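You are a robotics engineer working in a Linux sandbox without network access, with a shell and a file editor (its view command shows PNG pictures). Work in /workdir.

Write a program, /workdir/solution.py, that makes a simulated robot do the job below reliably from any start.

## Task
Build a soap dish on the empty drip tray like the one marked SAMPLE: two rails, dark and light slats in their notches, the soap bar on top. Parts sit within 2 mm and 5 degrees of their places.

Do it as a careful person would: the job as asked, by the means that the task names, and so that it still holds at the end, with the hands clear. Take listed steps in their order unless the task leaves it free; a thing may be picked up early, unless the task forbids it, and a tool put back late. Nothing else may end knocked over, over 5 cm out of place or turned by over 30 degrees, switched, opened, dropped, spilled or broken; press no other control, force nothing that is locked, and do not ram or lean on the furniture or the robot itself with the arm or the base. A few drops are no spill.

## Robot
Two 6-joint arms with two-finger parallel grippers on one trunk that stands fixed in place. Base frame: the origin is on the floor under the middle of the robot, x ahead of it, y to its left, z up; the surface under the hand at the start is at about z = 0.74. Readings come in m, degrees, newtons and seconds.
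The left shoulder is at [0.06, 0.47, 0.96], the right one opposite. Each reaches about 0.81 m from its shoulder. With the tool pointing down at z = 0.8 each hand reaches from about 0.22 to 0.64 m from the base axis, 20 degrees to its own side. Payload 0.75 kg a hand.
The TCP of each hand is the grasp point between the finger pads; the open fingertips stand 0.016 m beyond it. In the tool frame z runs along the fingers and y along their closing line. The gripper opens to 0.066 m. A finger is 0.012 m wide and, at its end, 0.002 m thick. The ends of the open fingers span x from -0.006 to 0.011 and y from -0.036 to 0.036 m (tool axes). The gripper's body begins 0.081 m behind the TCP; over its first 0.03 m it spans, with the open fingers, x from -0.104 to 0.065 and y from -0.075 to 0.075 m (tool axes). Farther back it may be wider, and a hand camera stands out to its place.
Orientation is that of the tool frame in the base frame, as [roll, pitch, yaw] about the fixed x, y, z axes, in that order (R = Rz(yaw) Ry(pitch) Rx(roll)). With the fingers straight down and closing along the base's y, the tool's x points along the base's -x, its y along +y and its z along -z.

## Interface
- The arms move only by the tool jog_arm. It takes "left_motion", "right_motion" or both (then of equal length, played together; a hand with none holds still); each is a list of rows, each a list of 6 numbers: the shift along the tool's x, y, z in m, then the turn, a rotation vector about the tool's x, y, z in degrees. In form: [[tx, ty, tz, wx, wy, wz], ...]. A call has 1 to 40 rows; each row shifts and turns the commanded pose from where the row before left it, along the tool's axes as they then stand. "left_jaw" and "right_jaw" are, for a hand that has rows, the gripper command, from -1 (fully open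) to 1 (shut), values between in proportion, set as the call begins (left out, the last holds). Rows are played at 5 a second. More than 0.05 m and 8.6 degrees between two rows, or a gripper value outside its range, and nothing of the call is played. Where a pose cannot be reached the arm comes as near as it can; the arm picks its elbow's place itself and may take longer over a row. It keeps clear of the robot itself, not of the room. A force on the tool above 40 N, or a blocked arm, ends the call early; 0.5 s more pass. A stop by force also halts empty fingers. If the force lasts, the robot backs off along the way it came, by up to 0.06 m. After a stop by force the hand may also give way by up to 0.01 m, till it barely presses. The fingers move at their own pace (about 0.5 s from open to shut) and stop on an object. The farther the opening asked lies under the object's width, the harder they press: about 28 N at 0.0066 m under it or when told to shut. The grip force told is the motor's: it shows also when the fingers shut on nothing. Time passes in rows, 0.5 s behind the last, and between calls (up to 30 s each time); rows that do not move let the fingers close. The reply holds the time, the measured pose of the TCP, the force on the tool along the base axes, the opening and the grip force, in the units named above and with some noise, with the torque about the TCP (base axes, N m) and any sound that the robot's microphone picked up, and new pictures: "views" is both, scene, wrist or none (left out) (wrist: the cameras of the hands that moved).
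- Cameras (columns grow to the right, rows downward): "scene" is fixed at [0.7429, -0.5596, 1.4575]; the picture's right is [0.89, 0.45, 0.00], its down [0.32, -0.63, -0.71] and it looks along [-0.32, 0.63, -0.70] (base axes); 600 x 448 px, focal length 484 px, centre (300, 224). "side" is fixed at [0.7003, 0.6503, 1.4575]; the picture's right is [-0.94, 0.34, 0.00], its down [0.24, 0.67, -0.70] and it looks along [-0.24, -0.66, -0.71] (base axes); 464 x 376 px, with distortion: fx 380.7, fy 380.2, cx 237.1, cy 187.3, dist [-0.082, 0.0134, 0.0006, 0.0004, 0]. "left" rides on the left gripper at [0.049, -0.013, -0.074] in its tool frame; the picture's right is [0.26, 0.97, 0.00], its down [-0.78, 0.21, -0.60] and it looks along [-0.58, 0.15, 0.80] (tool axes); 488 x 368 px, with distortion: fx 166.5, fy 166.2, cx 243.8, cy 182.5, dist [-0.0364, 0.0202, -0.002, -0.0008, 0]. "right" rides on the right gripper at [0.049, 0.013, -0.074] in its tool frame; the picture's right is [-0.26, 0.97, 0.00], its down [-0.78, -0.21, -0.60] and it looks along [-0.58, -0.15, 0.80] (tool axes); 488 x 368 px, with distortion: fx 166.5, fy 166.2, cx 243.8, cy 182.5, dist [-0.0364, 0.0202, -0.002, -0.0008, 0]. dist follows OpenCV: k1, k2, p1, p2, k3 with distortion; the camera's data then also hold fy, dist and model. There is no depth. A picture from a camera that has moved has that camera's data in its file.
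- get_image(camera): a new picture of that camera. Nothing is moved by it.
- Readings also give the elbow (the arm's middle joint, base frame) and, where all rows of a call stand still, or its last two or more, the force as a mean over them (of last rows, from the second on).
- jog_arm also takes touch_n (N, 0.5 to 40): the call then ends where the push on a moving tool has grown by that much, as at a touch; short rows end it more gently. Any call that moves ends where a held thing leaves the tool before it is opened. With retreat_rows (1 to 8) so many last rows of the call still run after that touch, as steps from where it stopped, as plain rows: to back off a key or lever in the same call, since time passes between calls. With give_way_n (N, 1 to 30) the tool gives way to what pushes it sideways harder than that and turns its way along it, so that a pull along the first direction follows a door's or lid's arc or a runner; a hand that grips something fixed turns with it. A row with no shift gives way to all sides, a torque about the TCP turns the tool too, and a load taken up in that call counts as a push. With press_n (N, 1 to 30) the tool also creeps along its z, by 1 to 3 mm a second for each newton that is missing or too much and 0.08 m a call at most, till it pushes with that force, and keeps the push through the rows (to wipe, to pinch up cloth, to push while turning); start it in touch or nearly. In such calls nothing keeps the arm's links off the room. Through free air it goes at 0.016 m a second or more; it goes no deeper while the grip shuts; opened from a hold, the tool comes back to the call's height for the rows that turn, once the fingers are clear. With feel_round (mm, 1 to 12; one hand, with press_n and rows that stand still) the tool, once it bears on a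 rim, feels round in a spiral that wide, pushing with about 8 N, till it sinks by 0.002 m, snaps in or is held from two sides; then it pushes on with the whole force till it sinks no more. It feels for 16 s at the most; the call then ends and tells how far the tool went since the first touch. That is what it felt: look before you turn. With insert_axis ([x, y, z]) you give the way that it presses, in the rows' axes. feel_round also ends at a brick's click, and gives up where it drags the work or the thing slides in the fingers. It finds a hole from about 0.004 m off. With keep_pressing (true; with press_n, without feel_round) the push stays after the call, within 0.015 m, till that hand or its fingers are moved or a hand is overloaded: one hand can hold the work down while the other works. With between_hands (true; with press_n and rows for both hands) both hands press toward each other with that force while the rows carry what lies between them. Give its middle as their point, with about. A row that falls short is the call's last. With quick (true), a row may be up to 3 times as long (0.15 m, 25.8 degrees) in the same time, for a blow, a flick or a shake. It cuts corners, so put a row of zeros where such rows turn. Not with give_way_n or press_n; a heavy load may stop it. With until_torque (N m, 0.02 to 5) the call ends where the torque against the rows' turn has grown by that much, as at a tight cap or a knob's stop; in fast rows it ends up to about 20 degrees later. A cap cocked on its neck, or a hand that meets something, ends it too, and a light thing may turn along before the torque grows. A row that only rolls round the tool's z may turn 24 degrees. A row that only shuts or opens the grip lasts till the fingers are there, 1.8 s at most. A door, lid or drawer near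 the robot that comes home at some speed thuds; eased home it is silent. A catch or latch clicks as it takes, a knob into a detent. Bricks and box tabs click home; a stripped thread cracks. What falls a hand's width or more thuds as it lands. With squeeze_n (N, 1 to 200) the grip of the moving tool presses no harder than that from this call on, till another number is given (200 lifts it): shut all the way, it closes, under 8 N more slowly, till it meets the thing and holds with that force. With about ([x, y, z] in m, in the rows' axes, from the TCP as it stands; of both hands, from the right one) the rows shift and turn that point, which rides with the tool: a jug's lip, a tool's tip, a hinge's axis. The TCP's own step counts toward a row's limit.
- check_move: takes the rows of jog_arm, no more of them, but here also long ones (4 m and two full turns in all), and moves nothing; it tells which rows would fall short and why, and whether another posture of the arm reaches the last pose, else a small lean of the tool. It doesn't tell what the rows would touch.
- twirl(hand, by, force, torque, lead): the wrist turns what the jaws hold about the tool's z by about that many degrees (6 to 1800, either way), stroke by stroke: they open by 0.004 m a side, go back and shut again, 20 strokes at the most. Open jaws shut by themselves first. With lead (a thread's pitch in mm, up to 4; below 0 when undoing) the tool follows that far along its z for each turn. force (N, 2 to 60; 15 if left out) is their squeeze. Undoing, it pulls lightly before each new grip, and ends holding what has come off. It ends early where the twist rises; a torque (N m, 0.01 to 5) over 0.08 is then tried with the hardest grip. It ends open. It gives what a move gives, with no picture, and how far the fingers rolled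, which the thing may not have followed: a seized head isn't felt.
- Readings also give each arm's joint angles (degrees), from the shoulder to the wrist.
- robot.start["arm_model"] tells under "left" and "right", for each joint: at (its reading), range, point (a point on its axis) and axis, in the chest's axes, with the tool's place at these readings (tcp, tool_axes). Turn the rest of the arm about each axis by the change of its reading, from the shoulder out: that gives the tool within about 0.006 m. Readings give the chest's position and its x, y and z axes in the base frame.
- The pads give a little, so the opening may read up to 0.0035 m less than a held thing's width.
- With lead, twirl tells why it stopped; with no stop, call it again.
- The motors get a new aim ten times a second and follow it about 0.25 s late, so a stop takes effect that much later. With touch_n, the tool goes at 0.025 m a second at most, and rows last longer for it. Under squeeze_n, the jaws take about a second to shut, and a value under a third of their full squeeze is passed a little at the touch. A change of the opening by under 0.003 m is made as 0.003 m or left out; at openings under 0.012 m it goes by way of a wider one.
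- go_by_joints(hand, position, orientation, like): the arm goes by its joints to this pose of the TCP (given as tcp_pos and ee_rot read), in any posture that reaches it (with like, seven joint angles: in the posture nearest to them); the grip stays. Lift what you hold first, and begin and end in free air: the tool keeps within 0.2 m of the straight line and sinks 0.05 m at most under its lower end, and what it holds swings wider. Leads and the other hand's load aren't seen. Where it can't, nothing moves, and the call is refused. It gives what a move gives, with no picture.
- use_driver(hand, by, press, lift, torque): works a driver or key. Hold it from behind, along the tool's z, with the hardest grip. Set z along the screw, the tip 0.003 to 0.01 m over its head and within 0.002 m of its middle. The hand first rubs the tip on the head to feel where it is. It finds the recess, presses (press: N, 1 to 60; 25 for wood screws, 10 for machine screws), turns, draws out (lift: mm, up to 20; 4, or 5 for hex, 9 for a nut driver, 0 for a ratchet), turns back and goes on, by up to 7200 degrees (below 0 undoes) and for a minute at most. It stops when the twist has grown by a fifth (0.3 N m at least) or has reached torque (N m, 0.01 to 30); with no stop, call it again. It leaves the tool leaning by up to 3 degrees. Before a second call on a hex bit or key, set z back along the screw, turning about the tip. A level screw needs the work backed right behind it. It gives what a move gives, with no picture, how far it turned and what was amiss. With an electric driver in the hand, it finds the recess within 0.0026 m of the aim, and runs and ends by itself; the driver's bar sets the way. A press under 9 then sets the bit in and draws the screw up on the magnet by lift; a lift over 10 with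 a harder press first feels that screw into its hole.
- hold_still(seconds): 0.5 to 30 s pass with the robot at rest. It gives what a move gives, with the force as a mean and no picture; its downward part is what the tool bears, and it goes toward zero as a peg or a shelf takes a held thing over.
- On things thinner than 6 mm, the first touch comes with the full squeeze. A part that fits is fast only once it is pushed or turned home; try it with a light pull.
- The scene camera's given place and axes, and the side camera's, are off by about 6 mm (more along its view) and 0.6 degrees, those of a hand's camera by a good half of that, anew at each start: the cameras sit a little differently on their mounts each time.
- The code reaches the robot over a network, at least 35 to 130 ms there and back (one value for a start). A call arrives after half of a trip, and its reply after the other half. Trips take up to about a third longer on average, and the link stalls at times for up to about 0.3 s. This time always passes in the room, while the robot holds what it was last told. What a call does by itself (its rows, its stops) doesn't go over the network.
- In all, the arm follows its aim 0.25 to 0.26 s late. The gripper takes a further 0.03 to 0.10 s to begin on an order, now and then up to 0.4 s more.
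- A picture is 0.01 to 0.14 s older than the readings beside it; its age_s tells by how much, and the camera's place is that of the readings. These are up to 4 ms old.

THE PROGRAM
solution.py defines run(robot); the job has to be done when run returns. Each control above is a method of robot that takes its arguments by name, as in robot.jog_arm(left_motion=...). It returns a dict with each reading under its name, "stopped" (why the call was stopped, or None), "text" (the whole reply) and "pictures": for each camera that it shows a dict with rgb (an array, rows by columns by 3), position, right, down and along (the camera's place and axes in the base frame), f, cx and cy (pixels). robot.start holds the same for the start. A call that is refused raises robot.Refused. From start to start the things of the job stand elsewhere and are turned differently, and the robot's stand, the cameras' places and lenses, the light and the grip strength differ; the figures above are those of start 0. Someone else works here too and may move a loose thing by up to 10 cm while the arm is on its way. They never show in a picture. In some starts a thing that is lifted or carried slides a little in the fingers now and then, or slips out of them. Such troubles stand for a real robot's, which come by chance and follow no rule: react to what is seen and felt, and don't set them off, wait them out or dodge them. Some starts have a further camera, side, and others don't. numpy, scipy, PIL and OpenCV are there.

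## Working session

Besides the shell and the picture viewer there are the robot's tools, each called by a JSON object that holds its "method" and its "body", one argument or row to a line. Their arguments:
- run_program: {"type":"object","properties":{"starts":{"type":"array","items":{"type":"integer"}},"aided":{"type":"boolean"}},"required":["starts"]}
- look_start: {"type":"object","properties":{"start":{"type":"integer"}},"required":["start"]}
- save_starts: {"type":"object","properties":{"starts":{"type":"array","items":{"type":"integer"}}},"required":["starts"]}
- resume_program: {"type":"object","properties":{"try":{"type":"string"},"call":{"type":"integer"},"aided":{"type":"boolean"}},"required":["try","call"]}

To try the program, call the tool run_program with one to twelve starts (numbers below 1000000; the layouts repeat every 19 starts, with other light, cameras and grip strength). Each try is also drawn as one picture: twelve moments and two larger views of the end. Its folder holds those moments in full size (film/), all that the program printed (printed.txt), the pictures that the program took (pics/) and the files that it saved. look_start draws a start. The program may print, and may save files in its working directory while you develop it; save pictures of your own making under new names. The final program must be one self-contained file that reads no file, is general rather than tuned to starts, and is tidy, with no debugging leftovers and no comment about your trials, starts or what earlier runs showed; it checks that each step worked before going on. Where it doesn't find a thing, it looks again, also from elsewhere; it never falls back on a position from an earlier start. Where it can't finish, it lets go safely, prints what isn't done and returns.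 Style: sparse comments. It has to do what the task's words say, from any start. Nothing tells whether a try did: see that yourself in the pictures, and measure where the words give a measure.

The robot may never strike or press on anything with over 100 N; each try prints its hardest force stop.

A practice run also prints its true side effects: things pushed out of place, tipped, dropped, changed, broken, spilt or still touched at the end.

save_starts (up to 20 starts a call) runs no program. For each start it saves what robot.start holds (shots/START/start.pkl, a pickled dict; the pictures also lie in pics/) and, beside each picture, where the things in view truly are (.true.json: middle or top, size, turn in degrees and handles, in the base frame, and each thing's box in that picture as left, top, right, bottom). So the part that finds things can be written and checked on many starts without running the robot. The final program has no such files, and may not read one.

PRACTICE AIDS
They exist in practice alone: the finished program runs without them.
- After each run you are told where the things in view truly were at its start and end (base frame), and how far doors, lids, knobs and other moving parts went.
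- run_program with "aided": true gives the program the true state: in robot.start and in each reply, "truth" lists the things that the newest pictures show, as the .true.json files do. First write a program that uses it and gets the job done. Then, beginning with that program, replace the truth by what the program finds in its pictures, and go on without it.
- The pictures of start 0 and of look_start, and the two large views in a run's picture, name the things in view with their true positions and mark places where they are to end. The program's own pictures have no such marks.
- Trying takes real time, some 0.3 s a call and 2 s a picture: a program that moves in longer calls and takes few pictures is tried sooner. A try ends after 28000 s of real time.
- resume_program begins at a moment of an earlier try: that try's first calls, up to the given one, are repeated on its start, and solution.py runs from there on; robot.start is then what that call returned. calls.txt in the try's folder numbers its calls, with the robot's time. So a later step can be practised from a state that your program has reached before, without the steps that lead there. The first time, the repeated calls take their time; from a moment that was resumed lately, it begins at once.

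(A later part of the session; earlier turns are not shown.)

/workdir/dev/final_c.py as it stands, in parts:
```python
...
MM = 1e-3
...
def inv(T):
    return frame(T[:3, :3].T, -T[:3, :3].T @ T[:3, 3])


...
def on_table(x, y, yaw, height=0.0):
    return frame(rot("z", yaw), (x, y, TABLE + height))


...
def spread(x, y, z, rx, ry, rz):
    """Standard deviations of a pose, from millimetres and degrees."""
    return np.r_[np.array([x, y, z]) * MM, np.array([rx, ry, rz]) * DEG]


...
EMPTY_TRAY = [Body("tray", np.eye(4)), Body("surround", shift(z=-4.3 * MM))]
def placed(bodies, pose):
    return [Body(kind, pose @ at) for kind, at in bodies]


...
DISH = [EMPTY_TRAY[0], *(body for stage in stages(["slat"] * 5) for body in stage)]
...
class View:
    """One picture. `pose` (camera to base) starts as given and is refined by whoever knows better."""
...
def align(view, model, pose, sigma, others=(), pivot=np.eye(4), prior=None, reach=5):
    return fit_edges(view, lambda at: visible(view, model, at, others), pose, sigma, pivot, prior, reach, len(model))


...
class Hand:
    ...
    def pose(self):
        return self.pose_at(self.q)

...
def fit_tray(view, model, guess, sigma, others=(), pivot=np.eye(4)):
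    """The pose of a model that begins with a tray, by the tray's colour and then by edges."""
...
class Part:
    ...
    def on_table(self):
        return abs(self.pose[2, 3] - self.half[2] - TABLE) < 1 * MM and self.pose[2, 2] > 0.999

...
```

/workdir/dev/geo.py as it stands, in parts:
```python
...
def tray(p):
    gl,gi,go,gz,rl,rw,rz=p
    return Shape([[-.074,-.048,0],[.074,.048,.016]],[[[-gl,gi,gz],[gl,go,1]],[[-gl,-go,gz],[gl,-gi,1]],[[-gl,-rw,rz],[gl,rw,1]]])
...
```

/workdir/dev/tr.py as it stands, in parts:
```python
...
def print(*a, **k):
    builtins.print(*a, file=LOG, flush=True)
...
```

{"method": "run_program", "body": {
  "starts": [1041,1187,1026,1027,1028,1029,1030,1031,1032,1033,1034,1036]
}}

```text
start 1041: the program ran to its end; ended at 762 s after 280 calls; force stops 0; side effects: none; picture: runs/049_start1041/film.png
truly, at the start (base frame, m): notched rail middle [0.418, 0.028, 0.75], turned -103.0 degrees; notched rail middle [0.344, -0.197, 0.75], turned -150.0 degrees; dark slat middle [0.464, -0.187, 0.749], turned 85.0 degrees; light slat middle [0.308, 0.042, 0.749], turned -122.0 degrees; dark slat middle [0.339, 0.177, 0.749], turned -87.0 degrees; light slat middle [0.436, -0.101, 0.749], turned -172.0 degrees; dark slat middle [0.438, 0.216, 0.749], turned 12.0 degrees; spearmint soap bar middle [0.521, 0.11, 0.752], turned -135.0 degrees; drip tray middle [0.588, -0.07, 0.748], turned -90.0 degrees
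truly, at the end (base frame, m): notched rail middle [0.614, -0.07, 0.758], turned -90.0 degrees; notched rail middle [0.56, -0.071, 0.758], turned 90.0 degrees; dark slat middle [0.587, -0.071, 0.767], turned -180.0 degrees; light slat middle [0.587, -0.045, 0.767], turned -179.0 degrees; dark slat middle [0.588, -0.122, 0.767], turned -180.0 degrees; light slat middle [0.588, -0.096, 0.767], turned -180.0 degrees; dark slat middle [0.587, -0.018, 0.767], turned 0.0 degrees; spearmint soap bar middle [0.587, -0.071, 0.788], turned -90.0 degrees; rosemary scent bottle middle [0.448, -0.405, 0.788], turned -87.0 degrees; spearmint scent bottle middle [0.538, -0.385, 0.788], turned -86.0 degrees; eucalyptus scent bottle middle [0.633, -0.415, 0.788], turned -96.0 degrees
Trying again, as the dark part is not where it was seen.
The soap dish is built.

start 1187: the program ran to its end; ended at 806 s after 310 calls; force stops 0; side effects: none; picture: runs/049_start1187/film.png
truly, at the start (base frame, m): notched rail middle [0.383, -0.133, 0.75], turned 18.0 degrees; notched rail middle [0.514, 0.003, 0.75], turned 93.0 degrees; dark slat middle [0.376, 0.299, 0.749], turned 141.0 degrees; light slat middle [0.512, 0.156, 0.749], turned -122.0 degrees; dark slat middle [0.377, 0.203, 0.749], turned -93.0 degrees; light slat middle [0.497, 0.264, 0.749], turned 37.0 degrees; dark slat middle [0.347, -0.007, 0.749], turned -2.0 degrees; spearmint soap bar middle [0.685, 0.319, 0.752], turned -104.0 degrees; rosemary scent bottle middle [0.498, -0.255, 0.788], turned -87.0 degrees; spearmint scent bottle middle [0.588, -0.235, 0.788], turned -86.0 degrees; drip tray middle [0.638, 0.08, 0.748], turned -90.0 degrees; eucalyptus scent bottle middle [0.683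, -0.265, 0.788], turned -96.0 degrees
truly, at the end (base frame, m): notched rail middle [0.665, 0.08, 0.758], turned -91.0 degrees; notched rail middle [0.611, 0.081, 0.758], turned 89.0 degrees; dark slat middle [0.639, 0.133, 0.767], turned -2.0 degrees; light slat middle [0.638, 0.055, 0.767], turned 178.0 degrees; dark slat middle [0.638, 0.081, 0.767], turned 179.0 degrees; light slat middle [0.639, 0.106, 0.767], turned -1.0 degrees; dark slat middle [0.637, 0.029, 0.767], turned -1.0 degrees; spearmint soap bar middle [0.637, 0.082, 0.788], turned 91.0 degrees; rosemary scent bottle middle [0.498, -0.255, 0.788], turned -87.0 degrees; spearmint scent bottle middle [0.588, -0.235, 0.788], turned -86.0 degrees
The soap dish is built.

start 1026: the program ran to its end; ended at 830 s after 346 calls; force stops 0; side effects: none; picture: runs/049_start1026/film.png
truly, at the start (base frame, m): notched rail middle [0.331, 0.098, 0.75], turned -72.0 degrees; notched rail middle [0.608, -0.191, 0.75], turned -53.0 degrees; dark slat middle [0.439, -0.175, 0.749], turned -52.0 degrees; light slat middle [0.7, 0.274, 0.749], turned -101.0 degrees; dark slat middle [0.425, 0.038, 0.749], turned -49.0 degrees; light slat middle [0.687, 0.173, 0.749], turned 15.0 degrees; dark slat middle [0.526, 0.232, 0.749], turned -30.0 degrees; spearmint soap bar middle [0.388, 0.244, 0.752], turned 6.0 degrees; rosemary scent bottle middle [0.448, -0.305, 0.788], turned -87.0 degrees; spearmint scent bottle middle [0.538, -0.285, 0.788], turned -86.0 degrees; drip tray middle [0.588, 0.03, 0.748], turned -90.0 degrees; eucalyptus scent bottle middle [0.633, -0.315, 0.788], turned -96.0 degrees
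truly, at the end (base frame, m): notched rail middle [0.562, 0.029, 0.758], turned -91.0 degrees; notched rail middle [0.616, 0.029, 0.758], turned -91.0 degrees; dark slat middle [0.588, -0.023, 0.767], turned -1.0 degrees; light slat middle [0.588, 0.003, 0.767], turned -1.0 degrees; dark slat middle [0.588, 0.029, 0.767], turned -1.0 degrees; light slat middle [0.588, 0.055, 0.767], turned -1.0 degrees; dark slat middle [0.589, 0.081, 0.767], turned -1.0 degrees; spearmint soap bar middle [0.587, 0.029, 0.788], turned 90.0 degrees; rosemary scent bottle middle [0.448, -0.305, 0.788], turned -87.0 degrees; spearmint scent bottle middle [0.538, -0.285, 0.788], turned -86.0 degrees; eucalyptus scent bottle middle [0.633, -0.315, 0.788], turned -96.0 degrees
Trying again, as the left arm was stopped in row 5 (left hand): the held thing left the tool; the commanded pose is now the measured one.
The soap dish is built.

start 1027: the program ran to its end; ended at 791 s after 308 calls; force stops 0; side effects: none; picture: runs/049_start1027/film.png
truly, at the start (base frame, m): notched rail middle [0.319, 0.049, 0.75], turned 111.0 degrees; notched rail middle [0.595, -0.181, 0.75], turned -172.0 degrees; dark slat middle [0.351, 0.218, 0.749], turned -147.0 degrees; light slat middle [0.443, 0.03, 0.749], turned -122.0 degrees; dark slat middle [0.588, 0.162, 0.749], turned -107.0 degrees; light slat middle [0.459, 0.203, 0.749], turned 128.0 degrees; dark slat middle [0.368, -0.198, 0.749], turned -75.0 degrees; spearmint soap bar middle [0.416, -0.097, 0.752], turned 15.0 degrees; rosemary scent bottle middle [0.448, -0.355, 0.788], turned -87.0 degrees; drip tray middle [0.588, -0.02, 0.748], turned -90.0 degrees; spearmint scent bottle middle [0.538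, -0.335, 0.788], turned -86.0 degrees
truly, at the end (base frame, m): notched rail middle [0.615, -0.02, 0.758], turned 90.0 degrees; notched rail middle [0.561, -0.021, 0.758], turned -89.0 degrees; dark slat middle [0.587, 0.031, 0.767], turned 0.0 degrees; light slat middle [0.587, 0.006, 0.767], turned 0.0 degrees; dark slat middle [0.588, -0.072, 0.767], turned 0.0 degrees; light slat middle [0.588, -0.046, 0.767], turned 0.0 degrees; dark slat middle [0.587, -0.02, 0.767], turned 0.0 degrees; spearmint soap bar middle [0.587, -0.021, 0.788], turned 90.0 degrees; rosemary scent bottle middle [0.448, -0.355, 0.788], turned -87.0 degrees; spearmint scent bottle middle [0.538, -0.335, 0.788], turned -86.0 degrees; eucalyptus scent bottle middle [0.633, -0.365, 0.788], turned -96.0 degrees
The soap dish is built.

start 1028: the program ran to its end; ended at 854 s after 333 calls; force stops 0; side effects: none; picture: runs/049_start1028/film.png
truly, at the start (base frame, m): notched rail middle [0.324, -0.141, 0.75], turned -171.0 degrees; notched rail middle [0.412, -0.275, 0.75], turned 36.0 degrees; dark slat middle [0.379, 0.148, 0.749], turned -60.0 degrees; light slat middle [0.732, 0.199, 0.749], turned -61.0 degrees; dark slat middle [0.349, 0.036, 0.749], turned -80.0 degrees; light slat middle [0.651, 0.166, 0.749], turned -115.0 degrees; dark slat middle [0.404, 0.251, 0.749], turned -25.0 degrees; spearmint soap bar middle [0.475, 0.143, 0.752], turned -13.0 degrees; rosemary scent bottle middle [0.448, -0.355, 0.788], turned -87.0 degrees; spearmint scent bottle middle [0.538, -0.335, 0.788], turned -86.0 degrees; drip tray middle [0.588, -0.02, 0.748], turned -90.0 degrees
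truly, at the end (base frame, m): notched rail middle [0.562, -0.019, 0.758], turned 90.0 degrees; notched rail middle [0.616, -0.019, 0.758], turned -90.0 degrees; dark slat middle [0.589, 0.033, 0.767], turned 180.0 degrees; light slat middle [0.589, 0.007, 0.767], turned 0.0 degrees; dark slat middle [0.589, -0.019, 0.767], turned 180.0 degrees; light slat middle [0.589, -0.045, 0.767], turned 0.0 degrees; dark slat middle [0.589, -0.071, 0.767], turned 180.0 degrees; spearmint soap bar middle [0.588, -0.019, 0.788], turned -90.0 degrees; rosemary scent bottle middle [0.448, -0.355, 0.788], turned -87.0 degrees; spearmint scent bottle middle [0.538, -0.335, 0.788], turned -86.0 degrees; eucalyptus scent bottle middle [0.633, -0.365, 0.788], turned -96.0 degrees
The soap dish is built.

start 1029: the program ran to its end; ended at 760 s after 285 calls; force stops 0; side effects: none; picture: runs/049_start1029/film.png
truly, at the start (base frame, m): notched rail middle [0.456, -0.133, 0.75], turned -57.0 degrees; notched rail middle [0.369, -0.101, 0.75], turned -96.0 degrees; dark slat middle [0.329, 0.183, 0.749], turned 93.0 degrees; light slat middle [0.694, 0.216, 0.749], turned -126.0 degrees; dark slat middle [0.431, 0.083, 0.749], turned -111.0 degrees; light slat middle [0.579, -0.199, 0.749], turned -52.0 degrees; dark slat middle [0.304, 0.009, 0.749], turned -39.0 degrees; spearmint soap bar middle [0.555, 0.251, 0.752], turned 152.0 degrees; rosemary scent bottle middle [0.448, -0.305, 0.788], turned -87.0 degrees; spearmint scent bottle middle [0.538, -0.285, 0.788], turned -86.0 degrees; drip tray middle [0.588, 0.03, 0.748], turned -90.0 degrees; eucalyptus scent bottle middle [0.633, -0.315, 0.788], turned -96.0 degrees
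truly, at the end (base frame, m): notched rail middle [0.616, 0.03, 0.758], turned -90.0 degrees; notched rail middle [0.562, 0.03, 0.758], turned -90.0 degrees; dark slat middle [0.589, 0.082, 0.767], turned 0.0 degrees; light slat middle [0.589, 0.056, 0.767], turned 180.0 degrees; dark slat middle [0.589, 0.03, 0.767], turned 0.0 degrees; light slat middle [0.588, 0.004, 0.767], turned 0.0 degrees; dark slat middle [0.588, -0.022, 0.767], turned 180.0 degrees; spearmint soap bar middle [0.588, 0.031, 0.788], turned 90.0 degrees; rosemary scent bottle middle [0.448, -0.305, 0.788], turned -87.0 degrees; spearmint scent bottle middle [0.538, -0.285, 0.788], turned -86.0 degrees; eucalyptus scent bottle middle [0.633, -0.315, 0.788], turned -96.0 degrees
The soap dish is built.

start 1030: the program ran to its end; ended at 851 s after 326 calls; force stops 0; side effects: none; picture: runs/049_start1030/film.png
truly, at the start (base frame, m): notched rail middle [0.534, -0.178, 0.75], turned 17.0 degrees; notched rail middle [0.49, -0.002, 0.75], turned 92.0 degrees; dark slat middle [0.355, 0.06, 0.749], turned -10.0 degrees; light slat middle [0.428, 0.159, 0.749], turned -88.0 degrees; dark slat middle [0.351, 0.228, 0.749], turned 45.0 degrees; light slat middle [0.517, 0.216, 0.749], turned 20.0 degrees; dark slat middle [0.314, -0.117, 0.749], turned 66.0 degrees; spearmint soap bar middle [0.516, 0.136, 0.752], turned 143.0 degrees; rosemary scent bottle middle [0.448, -0.355, 0.788], turned -87.0 degrees; spearmint scent bottle middle [0.538, -0.335, 0.788], turned -86.0 degrees; drip tray middle [0.588, -0.02, 0.748], turned -90.0 degrees; eucalyptus scent bottle middle [0.633, -0.365, 0.788], turned -96.0 degrees
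truly, at the end (base frame, m): notched rail middle [0.614, -0.021, 0.758], turned 90.0 degrees; notched rail middle [0.56, -0.021, 0.758], turned 90.0 degrees; dark slat middle [0.587, -0.072, 0.767], turned 180.0 degrees; light slat middle [0.587, 0.005, 0.767], turned 0.0 degrees; dark slat middle [0.587, 0.031, 0.767], turned 0.0 degrees; light slat middle [0.586, -0.047, 0.767], turned 0.0 degrees; dark slat middle [0.587, -0.021, 0.767], turned 180.0 degrees; spearmint soap bar middle [0.587, -0.02, 0.788], turned -90.0 degrees; rosemary scent bottle middle [0.448, -0.355, 0.788], turned -87.0 degrees; spearmint scent bottle middle [0.538, -0.335, 0.788], turned -86.0 degrees; eucalyptus scent bottle middle [0.633, -0.365, 0.788], turned -96.0 degrees
The soap dish is built.

start 1031: the program ran to its end; ended at 1467 s after 511 calls; force stops 0; side effects: none; picture: runs/049_start1031/film.png
truly, at the start (base frame, m): notched rail middle [0.324, -0.174, 0.75], turned -7.0 degrees; notched rail middle [0.587, -0.216, 0.75], turned 58.0 degrees; dark slat middle [0.456, -0.002, 0.749], turned -130.0 degrees; light slat middle [0.473, 0.144, 0.749], turned 28.0 degrees; dark slat middle [0.561, 0.225, 0.749], turned -29.0 degrees; light slat middle [0.46, -0.163, 0.749], turned 143.0 degrees; dark slat middle [0.318, -0.032, 0.749], turned 7.0 degrees; spearmint soap bar middle [0.674, 0.195, 0.752], turned -69.0 degrees; rosemary scent bottle middle [0.448, -0.355, 0.788], turned -87.0 degrees; spearmint scent bottle middle [0.538, -0.335, 0.788], turned -86.0 degrees; drip tray middle [0.588, -0.02, 0.748], turned -90.0 degrees; eucalyptus scent bottle middle [0.633, -0.365, 0.788], turned -96.0 degrees
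truly, at the end (base frame, m): notched rail middle [0.562, -0.019, 0.758], turned -90.0 degrees; notched rail middle [0.616, -0.019, 0.758], turned -90.0 degrees; dark slat middle [0.589, -0.019, 0.767], turned -180.0 degrees; light slat middle [0.589, 0.007, 0.767], turned 0.0 degrees; dark slat middle [0.588, 0.033, 0.767], turned 0.0 degrees; light slat middle [0.589, -0.045, 0.767], turned 0.0 degrees; dark slat middle [0.589, -0.071, 0.767], turned -180.0 degrees; spearmint soap bar middle [0.589, -0.018, 0.788], turned -90.0 degrees; rosemary scent bottle middle [0.448, -0.355, 0.788], turned -87.0 degrees; spearmint scent bottle middle [0.538, -0.335, 0.788], turned -86.0 degrees; eucalyptus scent bottle middle [0.633, -0.365, 0.788], turned -96.0 degrees
Trying again, as the rail part is not where it was seen.
Trying again, as the rail part is not where it was seen.
Trying again, as the soap part is not where it was seen.
The soap dish is built.

start 1032: the program ran to its end; ended at 804 s after 306 calls; force stops 0; side effects: none; picture: runs/049_start1032/film.png
truly, at the start (base frame, m): notched rail middle [0.518, -0.157, 0.75], turned -163.0 degrees; notched rail middle [0.348, -0.139, 0.75], turned 62.0 degrees; dark slat middle [0.427, 0.129, 0.749], turned -61.0 degrees; light slat middle [0.573, 0.292, 0.749], turned -143.0 degrees; dark slat middle [0.355, 0.177, 0.749], turned 98.0 degrees; light slat middle [0.439, -0.044, 0.749], turned -89.0 degrees; dark slat middle [0.296, 0.119, 0.749], turned 81.0 degrees; spearmint soap bar middle [0.416, 0.299, 0.752], turned -79.0 degrees; rosemary scent bottle middle [0.448, -0.305, 0.788], turned -87.0 degrees; spearmint scent bottle middle [0.538, -0.285, 0.788], turned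 -86.0 degrees; drip tray middle [0.588, 0.03, 0.748], turned -90.0 degrees; eucalyptus scent bottle middle [0.633, -0.315, 0.788], turned -96.0 degrees; sample soap dish middle [0.739, 0.074, 0.786], turned -73.0 degrees
truly, at the end (base frame, m): notched rail middle [0.615, 0.03, 0.758], turned 91.0 degrees; notched rail middle [0.561, 0.029, 0.758], turned -89.0 degrees; dark slat middle [0.588, -0.022, 0.767], turned 1.0 degrees; light slat middle [0.588, 0.056, 0.767], turned -179.0 degrees; dark slat middle [0.588, 0.082, 0.767], turned 1.0 degrees; light slat middle [0.589, 0.004, 0.767], turned -179.0 degrees; dark slat middle [0.589, 0.03, 0.767], turned -179.0 degrees; spearmint soap bar middle [0.588, 0.029, 0.788], turned 90.0 degrees; rosemary scent bottle middle [0.448, -0.305, 0.788], turned -87.0 degrees; spearmint scent bottle middle [0.538, -0.285, 0.788], turned -86.0 degrees; eucalyptus scent bottle middle [0.633, -0.315, 0.788], turned -96.0 degrees
The soap dish is built.

start 1033: the program ran to its end; ended at 822 s after 304 calls; force stops 0; side effects: none; picture: runs/049_start1033/film.png
truly, at the start (base frame, m): notched rail middle [0.33, -0.155, 0.75], turned 139.0 degrees; notched rail middle [0.496, -0.034, 0.75], turned -83.0 degrees; dark slat middle [0.484, 0.087, 0.749], turned 56.0 degrees; light slat middle [0.516, 0.222, 0.749], turned -93.0 degrees; dark slat middle [0.423, 0.223, 0.749], turned -179.0 degrees; light slat middle [0.368, -0.032, 0.749], turned 86.0 degrees; dark slat middle [0.323, 0.029, 0.749], turned -71.0 degrees; spearmint soap bar middle [0.62, 0.131, 0.752], turned -45.0 degrees; rosemary scent bottle middle [0.448, -0.355, 0.788], turned -87.0 degrees; spearmint scent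 bottle middle [0.538, -0.335, 0.788], turned -86.0 degrees; drip tray middle [0.588, -0.02, 0.748], turned -90.0 degrees
truly, at the end (base frame, m): notched rail middle [0.615, -0.021, 0.758], turned 90.0 degrees; notched rail middle [0.56, -0.021, 0.758], turned -90.0 degrees; dark slat middle [0.587, -0.073, 0.767], turned 0.0 degrees; light slat middle [0.587, 0.005, 0.767], turned 0.0 degrees; dark slat middle [0.587, 0.031, 0.767], turned 180.0 degrees; light slat middle [0.587, -0.047, 0.767], turned 0.0 degrees; dark slat middle [0.587, -0.021, 0.767], turned 180.0 degrees; spearmint soap bar middle [0.588, -0.02, 0.788], turned 90.0 degrees; rosemary scent bottle middle [0.448, -0.355, 0.788], turned -87.0 degrees; spearmint scent bottle middle [0.538, -0.335, 0.788], turned -86.0 degrees; eucalyptus scent bottle middle [0.633, -0.365, 0.788], turned -96.0 degrees
Trying again, as the light part is not where it was seen.
The soap dish is built.

start 1034: the program ran to its end; ended at 863 s after 334 calls; force stops 1, the hardest at 40 N; side effects: none; picture: runs/049_start1034/film.png
truly, at the start (base frame, m): notched rail middle [0.368, -0.207, 0.75], turned -114.0 degrees; notched rail middle [0.498, -0.228, 0.75], turned 177.0 degrees; dark slat middle [0.388, -0.07, 0.749], turned -179.0 degrees; light slat middle [0.541, 0.248, 0.749], turned -135.0 degrees; dark slat middle [0.447, 0.004, 0.749], turned 127.0 degrees; light slat middle [0.333, 0.134, 0.749], turned -2.0 degrees; dark slat middle [0.466, 0.153, 0.749], turned 102.0 degrees; spearmint soap bar middle [0.576, 0.131, 0.752], turned -155.0 degrees; rosemary scent bottle middle [0.448, -0.355, 0.788], turned -87.0 degrees; spearmint scent bottle middle [0.538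, -0.335, 0.788], turned -86.0 degrees; drip tray middle [0.588, -0.02, 0.748], turned -90.0 degrees; eucalyptus scent bottle middle [0.633, -0.365, 0.788], turned -96.0 degrees
truly, at the end (base frame, m): notched rail middle [0.615, -0.019, 0.758], turned 90.0 degrees; notched rail middle [0.561, -0.019, 0.758], turned -90.0 degrees; dark slat middle [0.589, -0.019, 0.767], turned 180.0 degrees; light slat middle [0.589, 0.007, 0.767], turned 180.0 degrees; dark slat middle [0.588, -0.071, 0.767], turned 0.0 degrees; light slat middle [0.589, -0.045, 0.767], turned 180.0 degrees; dark slat middle [0.588, 0.033, 0.767], turned -180.0 degrees; spearmint soap bar middle [0.589, -0.019, 0.788], turned -90.0 degrees; rosemary scent bottle middle [0.448, -0.355, 0.788], turned -87.0 degrees; spearmint scent bottle middle [0.538, -0.335, 0.788], turned -86.0 degrees; eucalyptus scent bottle middle [0.633, -0.365, 0.788], turned -96.0 degrees
Trying again, as the left arm was stopped in row 4 (left hand): the force on the tool passed its limit at 40 N (the readings are from after the stop); the commanded pose is now the measured one.
The soap dish is built.

start 1036: the program ran to its end; ended at 901 s after 337 calls; force stops 0; side effects: none; picture: runs/049_start1036/film.png
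truly, at the start (base frame, m): notched rail middle [0.413, -0.196, 0.75], turned 12.0 degrees; notched rail middle [0.495, -0.125, 0.75], turned 19.0 degrees; dark slat middle [0.286, 0.168, 0.749], turned -140.0 degrees; light slat middle [0.535, 0.298, 0.749], turned -156.0 degrees; dark slat middle [0.434, 0.002, 0.749], turned -81.0 degrees; light slat middle [0.335, 0.045, 0.749], turned 48.0 degrees; dark slat middle [0.405, 0.144, 0.749], turned -81.0 degrees; spearmint soap bar middle [0.664, 0.319, 0.752], turned 3.0 degrees; rosemary scent bottle middle [0.448, -0.255, 0.788], turned -87.0 degrees; spearmint scent bottle middle [0.538, -0.235, 0.788], turned -86.0 degrees; eucalyptus scent bottle middle [0.633, -0.265, 0.788], turned -96.0 degrees; drip tray middle [0.588, 0.08, 0.748], turned -90.0 degrees; sample soap dish middle [0.771, -0.039, 0.786], turned -123.0 degrees
truly, at the end (base frame, m): notched rail middle [0.614, 0.081, 0.758], turned -90.0 degrees; notched rail middle [0.56, 0.082, 0.758], turned -90.0 degrees; dark slat middle [0.587, 0.082, 0.767], turned -1.0 degrees; light slat middle [0.587, 0.108, 0.767], turned 179.0 degrees; dark slat middle [0.587, 0.03, 0.767], turned 0.0 degrees; light slat middle [0.587, 0.056, 0.767], turned 180.0 degrees; dark slat middle [0.587, 0.134, 0.767], turned -1.0 degrees; spearmint soap bar middle [0.587, 0.082, 0.788], turned -90.0 degrees; rosemary scent bottle middle [0.448, -0.255, 0.788], turned -87.0 degrees; spearmint scent bottle middle [0.538, -0.235, 0.788], turned -86.0 degrees; eucalyptus scent bottle middle [0.633, -0.265, 0.788], turned -96.0 degrees
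Trying again, as the dark part is not where it was seen.
Trying again, as the left arm was stopped in row 1 (left hand): the held thing left the tool; the commanded pose is now the measured one.
The soap dish is built.
```

```bash
cd /workdir; ls dev | tr '\n' ' '; echo; ls runs/049_start1034 | head -20; ls runs/049_start1034/pics | wc -l; grep -n -i "stop\|force" runs/049_start1034/calls.txt | cut -c1-260 | head; head -c 900 runs/049_start1034/calls.txt
```

```text
an12.py an3.py an3b.py ba.py build.sh cal1.pkl cal1.py cal1b.pkl cal1b.py cal2.py cal3.pkl cal3.py cal4.py common.py dg.sh e1.py e2.py e3.py e4.py e5.py e6.py e7.py final.sh final_a.py final_b.py final_c.py fing.pkl fing.py fing2.py geo.py geo2.py geo3.py k0.py lib0.py m0.png m12.png m18.png m6.png mk.py mont.py plan_test.py plot.py pt.py rel.py show.py sl2.py slats.py soap.py soapcases.pkl t1.py t10.py t11.py t12.py t13.py t14.py t15.py t16.py t17.py t18.py t19.py t2.py t20.py t21.py t22.py t23.py t24.py t25.py t26.py t27.py t3.py t30.py t31.py t32.py t33.py t34.py t35.py t36.py t4.py t40.py t41.py t42.py t43.py t44.py t45.py t46.py t47.py t48.py t49.py t5.py t50.py t6.py t60.py t61.py t62.py t63.py t64.py t7.py t70.py t71.py t8.py t9.py tr.py true_cams.pkl vis0.py vw.py x1.py x10.py x11.py x12.py x13.py x2.py x3.py x4.py x5.py x6.py x7.py x8.py x9.py z.png z.py z2.png 
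calls.txt
film
film.png
pics
printed.txt
solution.py
180
1 6.3 s go_by_joints
2 10.3 s jog_arm
3 11.1 s go_by_joints
4 17.1 s jog_arm
5 17.9 s jog_arm
6 22.9 s jog_arm
7 23.7 s jog_arm
8 32.9 s jog_arm
9 33.9 s jog_arm
10 34.7 s jog_arm
11 44.0 s jog_arm
12 47.0 s jog_arm
13 47.8 s jog_arm
14 57.1 s jog_arm
15 60.7 s jog_arm
16 61.5 s jog_arm
17 66.6 s jog_arm
18 67.4 s jog_arm
19 73.0 s jog_arm
20 73.8 s jog_arm
21 79.8 s jog_arm
22 80.6 s jog_arm
23 90.9 s jog_arm
24 92.3 s jog_arm
25 98.3 s jog_arm
26 99.1 s jog_arm
27 104.4 s jog_arm
28 105.2 s jog_arm
29 114.3 s jog_arm
30 115.1 s jog_arm
31 115.9 s jog_arm
32 120.2 s jog_arm
33 121.0 s jog_arm
34 125.7 s jog_arm
35 126.5 s jog_arm
36 132.0 s jog_arm
37 132.8 s jog_arm
38 138.4 s jog_arm
39 139.2 s jog_arm
40 146.1 s jog_arm
41 146.9 s jog_arm
42 148.8 s jog_arm
43 149.6 s jog_arm
44 151.6 s jog_arm
45 153.0 s jog_arm
46 154.8 s jog_arm
47 155.6 s jog_arm
48 164.4 s jog_arm
49 167.8 s jog
```

View /workdir/runs/049_start1187/film.png

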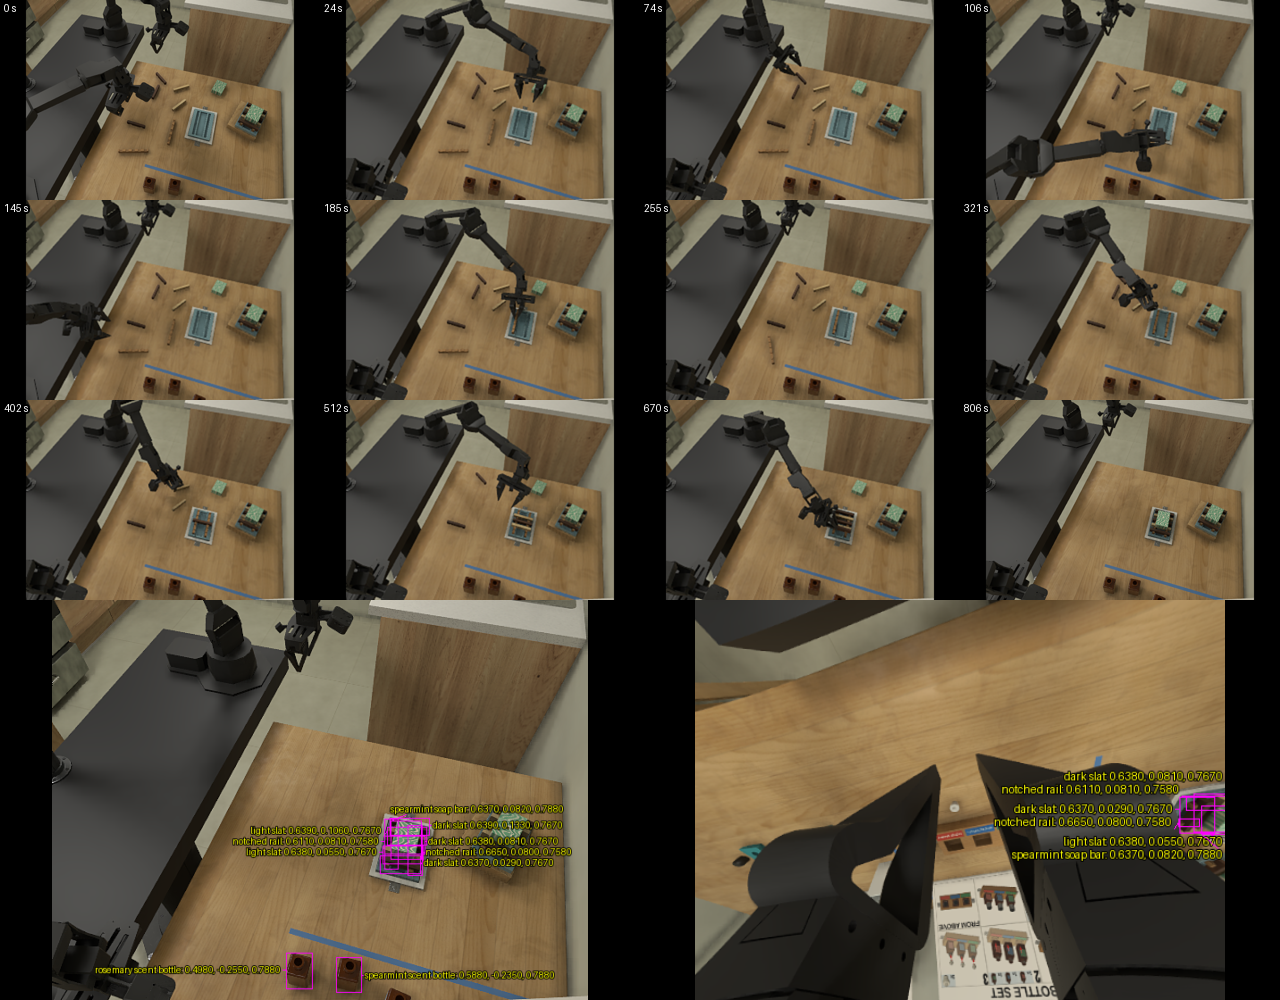

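```bash
cd /workdir && cat src/b_vis.py | sed -n 1,400p | grep -n "^def \|^class \|    def " ; grep -n "^def " src/e_find.py; sed -n '/^class View/,/^def /p' src/b_vis.py; sed -n '/^def fit_views/,/^def /p;/^def fit_tray/,/^def /p;/^def align/,/^def /p' src/b_vis.py src/e_find.py; ls runs/049_start1187/pics | tail -6; cat runs/049_start1187/pics/$(ls runs/049_start1187/pics | grep json | tail -1) | head -c 700
```

```text
15:class View:
18:    def __init__(self, picture):
31:    def pixels(self, P):
40:    def project(self, points):
43:    def rays(self, uv):
49:    def index(self, uv):
53:    def shows(self, uv):
56:    def block(self, points, margin=3):
65:    def tone(self):
77:    def teal(self):
81:    def blue(self):
85:    def wooden(self):
92:    def soapy(self):
97:    def likeness(self, tone, width):
101:    def along(self, points, poses):
106:    def cover(self, image, points, poses):
112:    def edginess(self, uv, normal, blur):
124:    def find_edges(self, uv, normal, steps, reach):
142:def unit(vectors):
146:def cast(eye, targets, bodies):
164:def in_sight(view, points, bodies):
170:def normals(view, T, points, ways):
177:def edge_points(view, edges, T, spacing):
190:def visible(view, model, pose, others=(), spacing=4):
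207:def edge_merit(view, edges, poses, blur):
211:def climb(merit, pose, sigma, pivot, tries):
223:def seeds(J, offsets, suits, x, sigma, reach):
234:def fit_edges(view, edges_at, pose, sigma, pivot=np.eye(4), prior=None, reach=5, count=1):
242:    def at(x):
276:def align(view, model, pose, sigma, others=(), pivot=np.eye(4), prior=None, reach=5):
289:def both_fingers(points, gap):
294:def block_fingers(view, mount, gap):
301:def find_mount(view, mount, gap):
17:def outline(half_x, half_y, z, count=8):
24:def lattice(half, counts):
28:def from_above(view, image, height):
33:def peaks(top, half, rim, count):
48:def fit_tray(view, model, guess, sigma, others=(), pivot=np.eye(4)):
57:def find_tray(view):
64:def level_axes(pose):
68:def template(view, kind, pose, others=()):
102:def sight(view, kind, guess, sigma, others=(), tries=400):
114:def locate(view, model, guess, sigma, others=(), pivot=np.eye(4), tries=1200):
122:def fit_views(views, model, guess, sigma, others=(), tries=0):
136:def lying(shape, x, y, yaw, quarters=0):
141:def find_parts(view, region, postures=(0,)):
153:def strangeness(view, kind, bodies):
167:def unrest(shape, bodies, region):
182:def find_stray(views, kind, bodies, region):
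213:def find_sample(view):
226:def slat_tones(view, sample):
233:def find_bottles(view):
class View:
    """One picture. `pose` (camera to base) starts as given and is refined by whoever knows better."""

    def __init__(self, picture):
        u, _, vt = np.linalg.svd(np.array([picture["right"], picture["down"], picture["along"]]).T)
        self.given = frame(u @ vt, picture["position"])
        self.pose = self.given
        self.rgb = np.asarray(picture["rgb"])
        self.size = np.array(self.rgb.shape[1::-1])
        self.f = np.array([picture["f"], picture.get("fy", picture["f"])])
        self.c = np.array([picture["cx"], picture["cy"]])
        self.k = np.array(picture.get("dist", np.zeros(5)), float)
        self.image = self.rgb.astype(np.float32)
        self.blocked = np.zeros(self.rgb.shape[:2], np.uint8)
        self.tensors = {}

    def pixels(self, P):
        """Projects points given in the camera's frame."""
        z = np.maximum(P[..., 2], 1e-3)
        x, y, k = P[..., 0] / z, P[..., 1] / z, self.k
        r = np.minimum(x * x + y * y, 4.0)
        g = 1 + r * (k[0] + r * (k[1] + r * k[4]))
        return np.stack([x * g + 2 * k[2] * x * y + k[3] * (r + 2 * x * x),
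                         y * g + k[2] * (r + 2 * y * y) + 2 * k[3] * x * y], -1) * self.f + self.c

    def project(self, points):
        return self.pixels(apply(inv(self.pose), points))

    def rays(self, uv):
        """Points at unit depth behind pixels, in the base frame."""
        lens = np.array([[self.f[0], 0, self.c[0]], [0, self.f[1], self.c[1]], [0, 0, 1]])
        flat = cv2.undistortPoints(np.float64(uv).reshape(-1, 1, 2), lens, self.k)[:, 0]
        return apply(self.pose, np.c_[flat, np.ones(len(flat))])

    def index(self, uv):
        i = np.clip(np.rint(uv), 0, self.size - 1).astype(int)
        return i[..., 1], i[..., 0]

    def shows(self, uv):
        return ((uv > 3) & (uv < self.size - 4)).all(-1) & (self.blocked[self.index(uv)] == 0)

    def block(self, points, margin=3):
        """Marks the convex hull of points (camera frame) as hidden behind the robot."""
        points = points[points[:, 2] > 2 * MM]
        if len(points) > 2:
            hull = cv2.convexHull(np.clip(self.pixels(points), -3000, 3000).astype(np.int32))
            cv2.fillConvexPoly(self.blocked, hull, 1)
            cv2.polylines(self.blocked, [hull], True, 1, 2 * margin + 1)

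    @cached_property
    def tone(self):
        tone = np.log(cv2.GaussianBlur(self.image, (0, 0), 0.8) + 8) @ TO_TONE
        uv = self.project(TABLE_POINTS)
        seen = self.shows(uv)
        tone -= np.median(tone[self.index(uv[seen])] if seen.any() else tone.reshape(-1, 3), axis=0)
        small, ground = tone[::4, ::4], 0
        for width in ((0.3, 0.04, 0.07), (0.15, 0.03, 0.05)):
            weight = np.exp(-0.5 * (((small - ground) / width) ** 2).sum(2))[..., None]
            ground = cv2.GaussianBlur(small * weight, (0, 0), 6) / (cv2.GaussianBlur(weight, (0, 0), 6)[..., None] + 1e-3)
        return tone - cv2.resize(ground, tuple(self.size)).astype(np.float32)

    @cached_property
    def teal(self):
        return np.clip((-self.tone @ [0, 1, 0.5] - 0.3) / 0.16, 0, 1)

    @cached_property
    def blue(self):
        return cv2.dilate(np.uint8((self.tone[..., 2] < -0.3) & (self.tone[..., 0] > -0.9)), np.ones((3, 3))) > 0

    @cached_property
    def wooden(self):
        """From 0 to 1: pixels that may belong to a rail or a slat."""
        bright, red, green = np.moveaxis(self.tone, 2, 0)
        apart = np.sqrt(np.where(bright < 0, bright / 0.42, bright / 0.2) ** 2 + (red / 0.08) ** 2 + (green / 0.15) ** 2)
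        return np.clip(1.6 * apart - 0.6, 0, 1) * np.clip((red + 0.5 * green + 0.24) / 0.08, 0, 1)

    @cached_property
    def soapy(self):
        _, red, green = np.moveaxis(cv2.blur(self.tone, (3, 3)), 2, 0)
        stripes = np.clip((-red - 0.12) / 0.12, 0, 1) * np.clip((green + 0.32) / 0.08, 0, 1)
        return cv2.morphologyEx(stripes, cv2.MORPH_CLOSE, np.ones((7, 7), np.uint8))

    def likeness(self, tone, width):
        """From 0 to 1, for each pixel."""
        return np.exp(-0.5 * (np.maximum(abs(self.tone - tone) / width - 0.5, 0) ** 2).sum(2)).astype(np.float32)

    def along(self, points, poses):
        """Projects points that ride along each of the poses."""
        T = inv(self.pose) @ poses
        return self.pixels(points @ np.swapaxes(T[:, :3, :3], 1, 2) + T[:, None, :3, 3])

    def cover(self, image, points, poses):
        """For each pose, the mean of the image over those points that are in sight."""
        uv = self.along(points, poses)
        seen = self.shows(uv)
        return (image[self.index(uv)] * seen).sum(1) / np.maximum(seen.sum(1), 0.6 * len(points) + 1e-6)

    def edginess(self, uv, normal, blur):
        """From -1 to 1: how much the picture at uv looks like an edge with that normal."""
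        if blur not in self.tensors:
            soft = cv2.GaussianBlur(np.sqrt(self.image + 4) * 16, (0, 0), blur)
            gx, gy = (cv2.Sobel(soft, -1, *d) * (blur / 8) for d in ((1, 0), (0, 1)))
            self.tensors[blur] = np.stack([(gx * gx).sum(2), (gx * gy).sum(2), (gy * gy).sum(2)], -1)
        J = self.tensors[blur][self.index(uv)]
        nx, ny = normal[..., 0], normal[..., 1]
        square = J[..., 0] * nx * nx + 2 * J[..., 1] * nx * ny + J[..., 2] * ny * ny
        across, along = np.sqrt(np.abs(square)), np.sqrt(np.abs(J[..., 0] + J[..., 2] - square))
        return (across - along) / (across + along + 3.0) * self.shows(uv)

    def find_edges(self, uv, normal, steps, reach):
        """For each point, the edges along its normal: their offsets, and how well (0 to 1) they suit the expected step."""
        s = np.arange(-reach - 2.25, reach + 2.26, 0.5)
        along = np.arange(-2.0, 2.1)[:, None] * (normal[:, ::-1] * [1, -1])[:, None, None]
        grid = (uv[:, None, None] + s[:, None, None] * normal[:, None, None] + along).astype(np.float32)
        profile = cv2.remap(self.image, grid.reshape(len(uv), -1, 2), None, cv2.INTER_CUBIC, borderMode=cv2.BORDER_REPLICATE)
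        profile = np.maximum(profile.reshape(len(uv), len(s), 5, 3).mean(2), 0)
        g = np.linalg.norm(profile[:, 3:] - profile[:, :-3], axis=2)
        a, b, c = g[:, 1:-3], g[:, 2:-2], g[:, 3:-1]
        offsets = s[3:-4] + 0.25 + np.clip(0.25 * (a - c) / np.minimum(a - 2 * b + c, -1e-6), -0.25, 0.25)
        contrast = b * 8 / np.sqrt((profile[:, 5:-2] + profile[:, 2:-5]).mean(2) / 2 + 4)
        tone = np.log(profile + 8) @ TO_TONE / TONE_DOUBT
        size = (steps ** 2).sum(1, keepdims=True)
        lack = np.maximum(0.5 * size - ((tone[:, 7:] - tone[:, :-7]) * steps[:, None]).sum(2), 0)
        suits = np.exp(-0.5 * lack ** 2 / (1 + size + (0.15 * size) ** 2))
        return offsets, ((b >= a) & (b > c)) * np.clip((contrast - 2) / 8, 0, 1) * suits


def unit(vectors):
def align(view, model, pose, sigma, others=(), pivot=np.eye(4), prior=None, reach=5):
    return fit_edges(view, lambda at: visible(view, model, at, others), pose, sigma, pivot, prior, reach, len(model))


# One finger in the tool's frame, y counted from its pad: three sharp edges and three convex lumps.
FINGER_EDGES = MM * np.array([[(10.08, 0.19, 16.63), (2.48, 0.0, 16.3)], [(-1.62, 0.26, 15.05), (-22.83, 6.08, -44.0)],
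                              [(8.79, 2.62, 15.85), (13.79, 12.41, -8.2)]])
FINGER_LUMPS = [MM * np.array(lump) for lump in (
    [(10, 0, 16.6), (9, 2.6, 16), (-1, 0, 16), (-1, 2.6, 16), (-27, 7, -55), (-27, 26, -55), (20, 5, -38), (20, 25, -38)],
    [(x, y, z) for x, z in ((20, -37), (25.5, -40), (28, -46), (27, -55), (20, -60)) for y in (6, 28)],
    [(x, y, z) for x in (-25, 0, 21) for y in (7, 20, 36) for z in (-56, -68)])]


def both_fingers(points, gap):
def fit_tray(view, model, guess, sigma, others=(), pivot=np.eye(4)):
    """The pose of a model that begins with a tray, by the tray's colour and then by edges."""
    teal, rng = view.teal ** 3, np.random.default_rng(0)
    own, rest = (rng.permutation(points[in_sight(view, apply(guess, points), [*placed(model, guess), *others])])[:400]
                 for points in (TRAY.skin, np.vstack([apply(at, SHAPES[kind].skin) for kind, at in model[1:]])))
    rough = climb(lambda poses, _: 2 * (view.cover(teal, own, poses) - view.cover(teal, rest, poses)), guess, sigma, pivot, 1500)
    return align(view, model, rough, np.minimum(2 * sigma, spread(5, 5, 5, 3, 3, 3)), others, reach=7)


def find_tray(view):
def fit_views(views, model, guess, sigma, others=(), tries=0):
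    """Fits a part in several views together, after a search of so many tries; sigma counts along the table."""
    pivot = level_axes(guess)
    if tries:
        edges = [visible(view, model, guess, others) for view in views]
        guess = climb(lambda poses, blur: np.mean([edge_merit(v, e, poses, blur) for v, e in zip(views, edges)], axis=0),
                      guess, sigma, pivot, tries)
    fits = [align(view, model, guess, np.minimum(sigma, spread(2, 2, 2, 4, 2, 2)), others, pivot, reach=4) for view in views]
    weights = [np.linalg.inv(np.linalg.inv(fit.information + np.eye(6)) + np.diag(CAMERA_DOUBT ** 2)) for fit in fits]
    pull = sum(weight @ log(inv(guess @ pivot) @ fit.pose @ pivot) for weight, fit in zip(weights, fits))
    step = np.linalg.solve(sum(weights) + np.diag(sigma ** -2.0), pull)
    return Fit(guess @ pivot @ exp(step) @ inv(pivot), np.mean([fit.agree for fit in fits]), sum(weights))


def lying(shape, x, y, yaw, quarters=0):
346_left.json
346_left.png
351_left.json
351_left.png
355_left.json
355_left.png
{"position": [0.5738, 0.0824, 0.9125], "right": [0.2129, -0.9659, 0.1473], "down": [-0.9755, -0.2015, 0.0885], "along": [-0.0558, -0.1626, -0.9851], "f": 166.5, "cx": 243.8, "cy": 182.5, "fy": 166.2, "dist": [-0.0364, 0.0202, -0.002, -0.0008, 0], "model": "radial", "age_s": 0.109}
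```

```bash
cd /workdir && cat > dev/endm.py <<'E'
exec(open('/workdir/dev/common.py').read())
def trace(*a): pass
from PIL import Image
def load(f):
    d=json.load(open(f[:-3]+'json')); d['rgb']=np.array(Image.open(f).convert('RGB')); return View(d)
TR={0:None}
run=sys.argv[1]
for arg in sys.argv[2:]:
    st,x,y=arg.split(','); tray=on_table(float(x),float(y),-np.pi/2,8*MM)
    fs=sorted(glob.glob('/workdir/runs/%s_start%s/pics/*.png'%(run,st)))[-2:]
    out=[]
    for f in fs:
        v=load(f); soap=DISH[-1]; under=[*EMPTY_TRAY,*DISH[1:-1]]
        best=None
        for k in range(2):
            fit=fit_tray(v,under,tray,spread(12,12,8,4,4,4)*(1+k*.5),placed([soap],tray),inv(tray)@v.pose)
            if best is None or fit.agree>best.agree: best=fit
        v.pose=tray@inv(best.pose)@v.pose
        fit=align(v,under,tray,spread(2,2,2,.7,.7,.7),placed([soap],tray)); v.pose=tray@inv(fit.pose)@v.pose
        row={}
        for name,model in (('sur',EMPTY_TRAY[1:]),('tray',EMPTY_TRAY[:1]),('slats',DISH[3:-1]),('soap',[soap])):
            others=placed([b for b in [*under,soap] if not any(b is m for m in model)],tray)
            g=align(v,model,tray,spread(3,3,.05,.03,.03,2),others,reach=4)
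            row[name]=np.r_[(g.pose[:2,3]-tray[:2,3])/MM,g.agree]
        out.append(row)
    m={k:np.mean([r[k] for r in out],0) for k in out[0]}
    print(st,'| tray-sur',(m['tray']-m['sur'])[:2],'slats-tray',(m['slats']-m['tray'])[:2],'soap-tray',(m['soap']-m['tray'])[:2],'|%.2f|'%np.hypot(*(m['soap']-m['tray'])[:2]),'soap-sur',(m['soap']-m['sur'])[:2],'soap-slats',(m['soap']-m['slats'])[:2],'views differ',((out[0]['soap']-out[0]['tray'])-(out[1]['soap']-out[1]['tray']))[:2],'agree %.2f %.2f'%(m['tray'][2],m['soap'][2]))
E
python3 dev/endm.py 049 1041,.588,-.07 1187,.638,.08 1026,.588,.03 1027,.588,-.02 1028,.588,-.02 1029,.588,.03 1030,.588,-.02 1031,.588,-.02 1032,.588,.03 1033,.588,-.02 1034,.588,-.02 1036,.588,.08
```

```text
1041 | tray-sur [-0.75 -0.42] slats-tray [ 0.27 -0.  ] soap-tray [ 0.13 -0.06] |0.15| soap-sur [-0.62 -0.48] soap-slats [-0.14 -0.06] views differ [ 0.15 -0.34] agree 0.77 0.86
1187 | tray-sur [-0.28  0.42] slats-tray [ 0.58 -0.28] soap-tray [0.41 0.82] |0.91| soap-sur [0.12 1.23] soap-slats [-0.17  1.1 ] views differ [1.03 0.9 ] agree 0.67 0.78
1026 | tray-sur [ 0.24 -0.05] slats-tray [-0.22 -0.43] soap-tray [-1.52 -0.86] |1.75| soap-sur [-1.28 -0.91] soap-slats [-1.3  -0.42] views differ [-2.55 -1.05] agree 0.71 0.77
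1027 | tray-sur [-1.18 -0.46] slats-tray [0.38 0.08] soap-tray [-0.01 -0.28] |0.28| soap-sur [-1.19 -0.74] soap-slats [-0.39 -0.36] views differ [-0.44  0.06] agree 0.84 0.81
1028 | tray-sur [0.19 0.46] slats-tray [ 0.37 -0.11] soap-tray [-1.08 -0.32] |1.12| soap-sur [-0.89  0.15] soap-slats [-1.45 -0.21] views differ [ 0.06 -0.1 ] agree 0.76 0.86
1029 | tray-sur [0.54 0.95] slats-tray [ 0.29 -0.71] soap-tray [ 0.   -0.18] |0.18| soap-sur [0.55 0.77] soap-slats [-0.29  0.53] views differ [-1.48 -0.71] agree 0.63 0.76
1030 | tray-sur [-0.3  -0.15] slats-tray [-0.56 -0.15] soap-tray [-0.46  0.51] |0.69| soap-sur [-0.76  0.36] soap-slats [0.09 0.65] views differ [0.2  0.18] agree 0.83 0.89
1031 | tray-sur [-0.09  0.31] slats-tray [1.05 0.4 ] soap-tray [0.46 1.06] |1.16| soap-sur [0.37 1.37] soap-slats [-0.59  0.66] views differ [-0.18  0.96] agree 0.80 0.84
1032 | tray-sur [-0.4  -0.48] slats-tray [0.7  0.28] soap-tray [ 0.51 -0.29] |0.59| soap-sur [ 0.11 -0.77] soap-slats [-0.19 -0.57] views differ [-1.42 -0.42] agree 0.76 0.75
1033 | tray-sur [-0.66 -0.44] slats-tray [-0.25 -0.22] soap-tray [0.35 0.64] |0.73| soap-sur [-0.31  0.2 ] soap-slats [0.6  0.86] views differ [-1.27 -0.11] agree 0.70 0.82
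1034 | tray-sur [0.01 0.57] slats-tray [ 0.97 -0.12] soap-tray [1.06 0.32] |1.11| soap-sur [1.07 0.89] soap-slats [0.09 0.44] views differ [-1.33  0.52] agree 0.76 0.74
1036 | tray-sur [0.27 0.91] slats-tray [-0.58 -0.18] soap-tray [-0.82 -0.44] |0.93| soap-sur [-0.55  0.47] soap-slats [-0.25 -0.26] views differ [ 0.68 -0.01] agree 0.74 0.78
```

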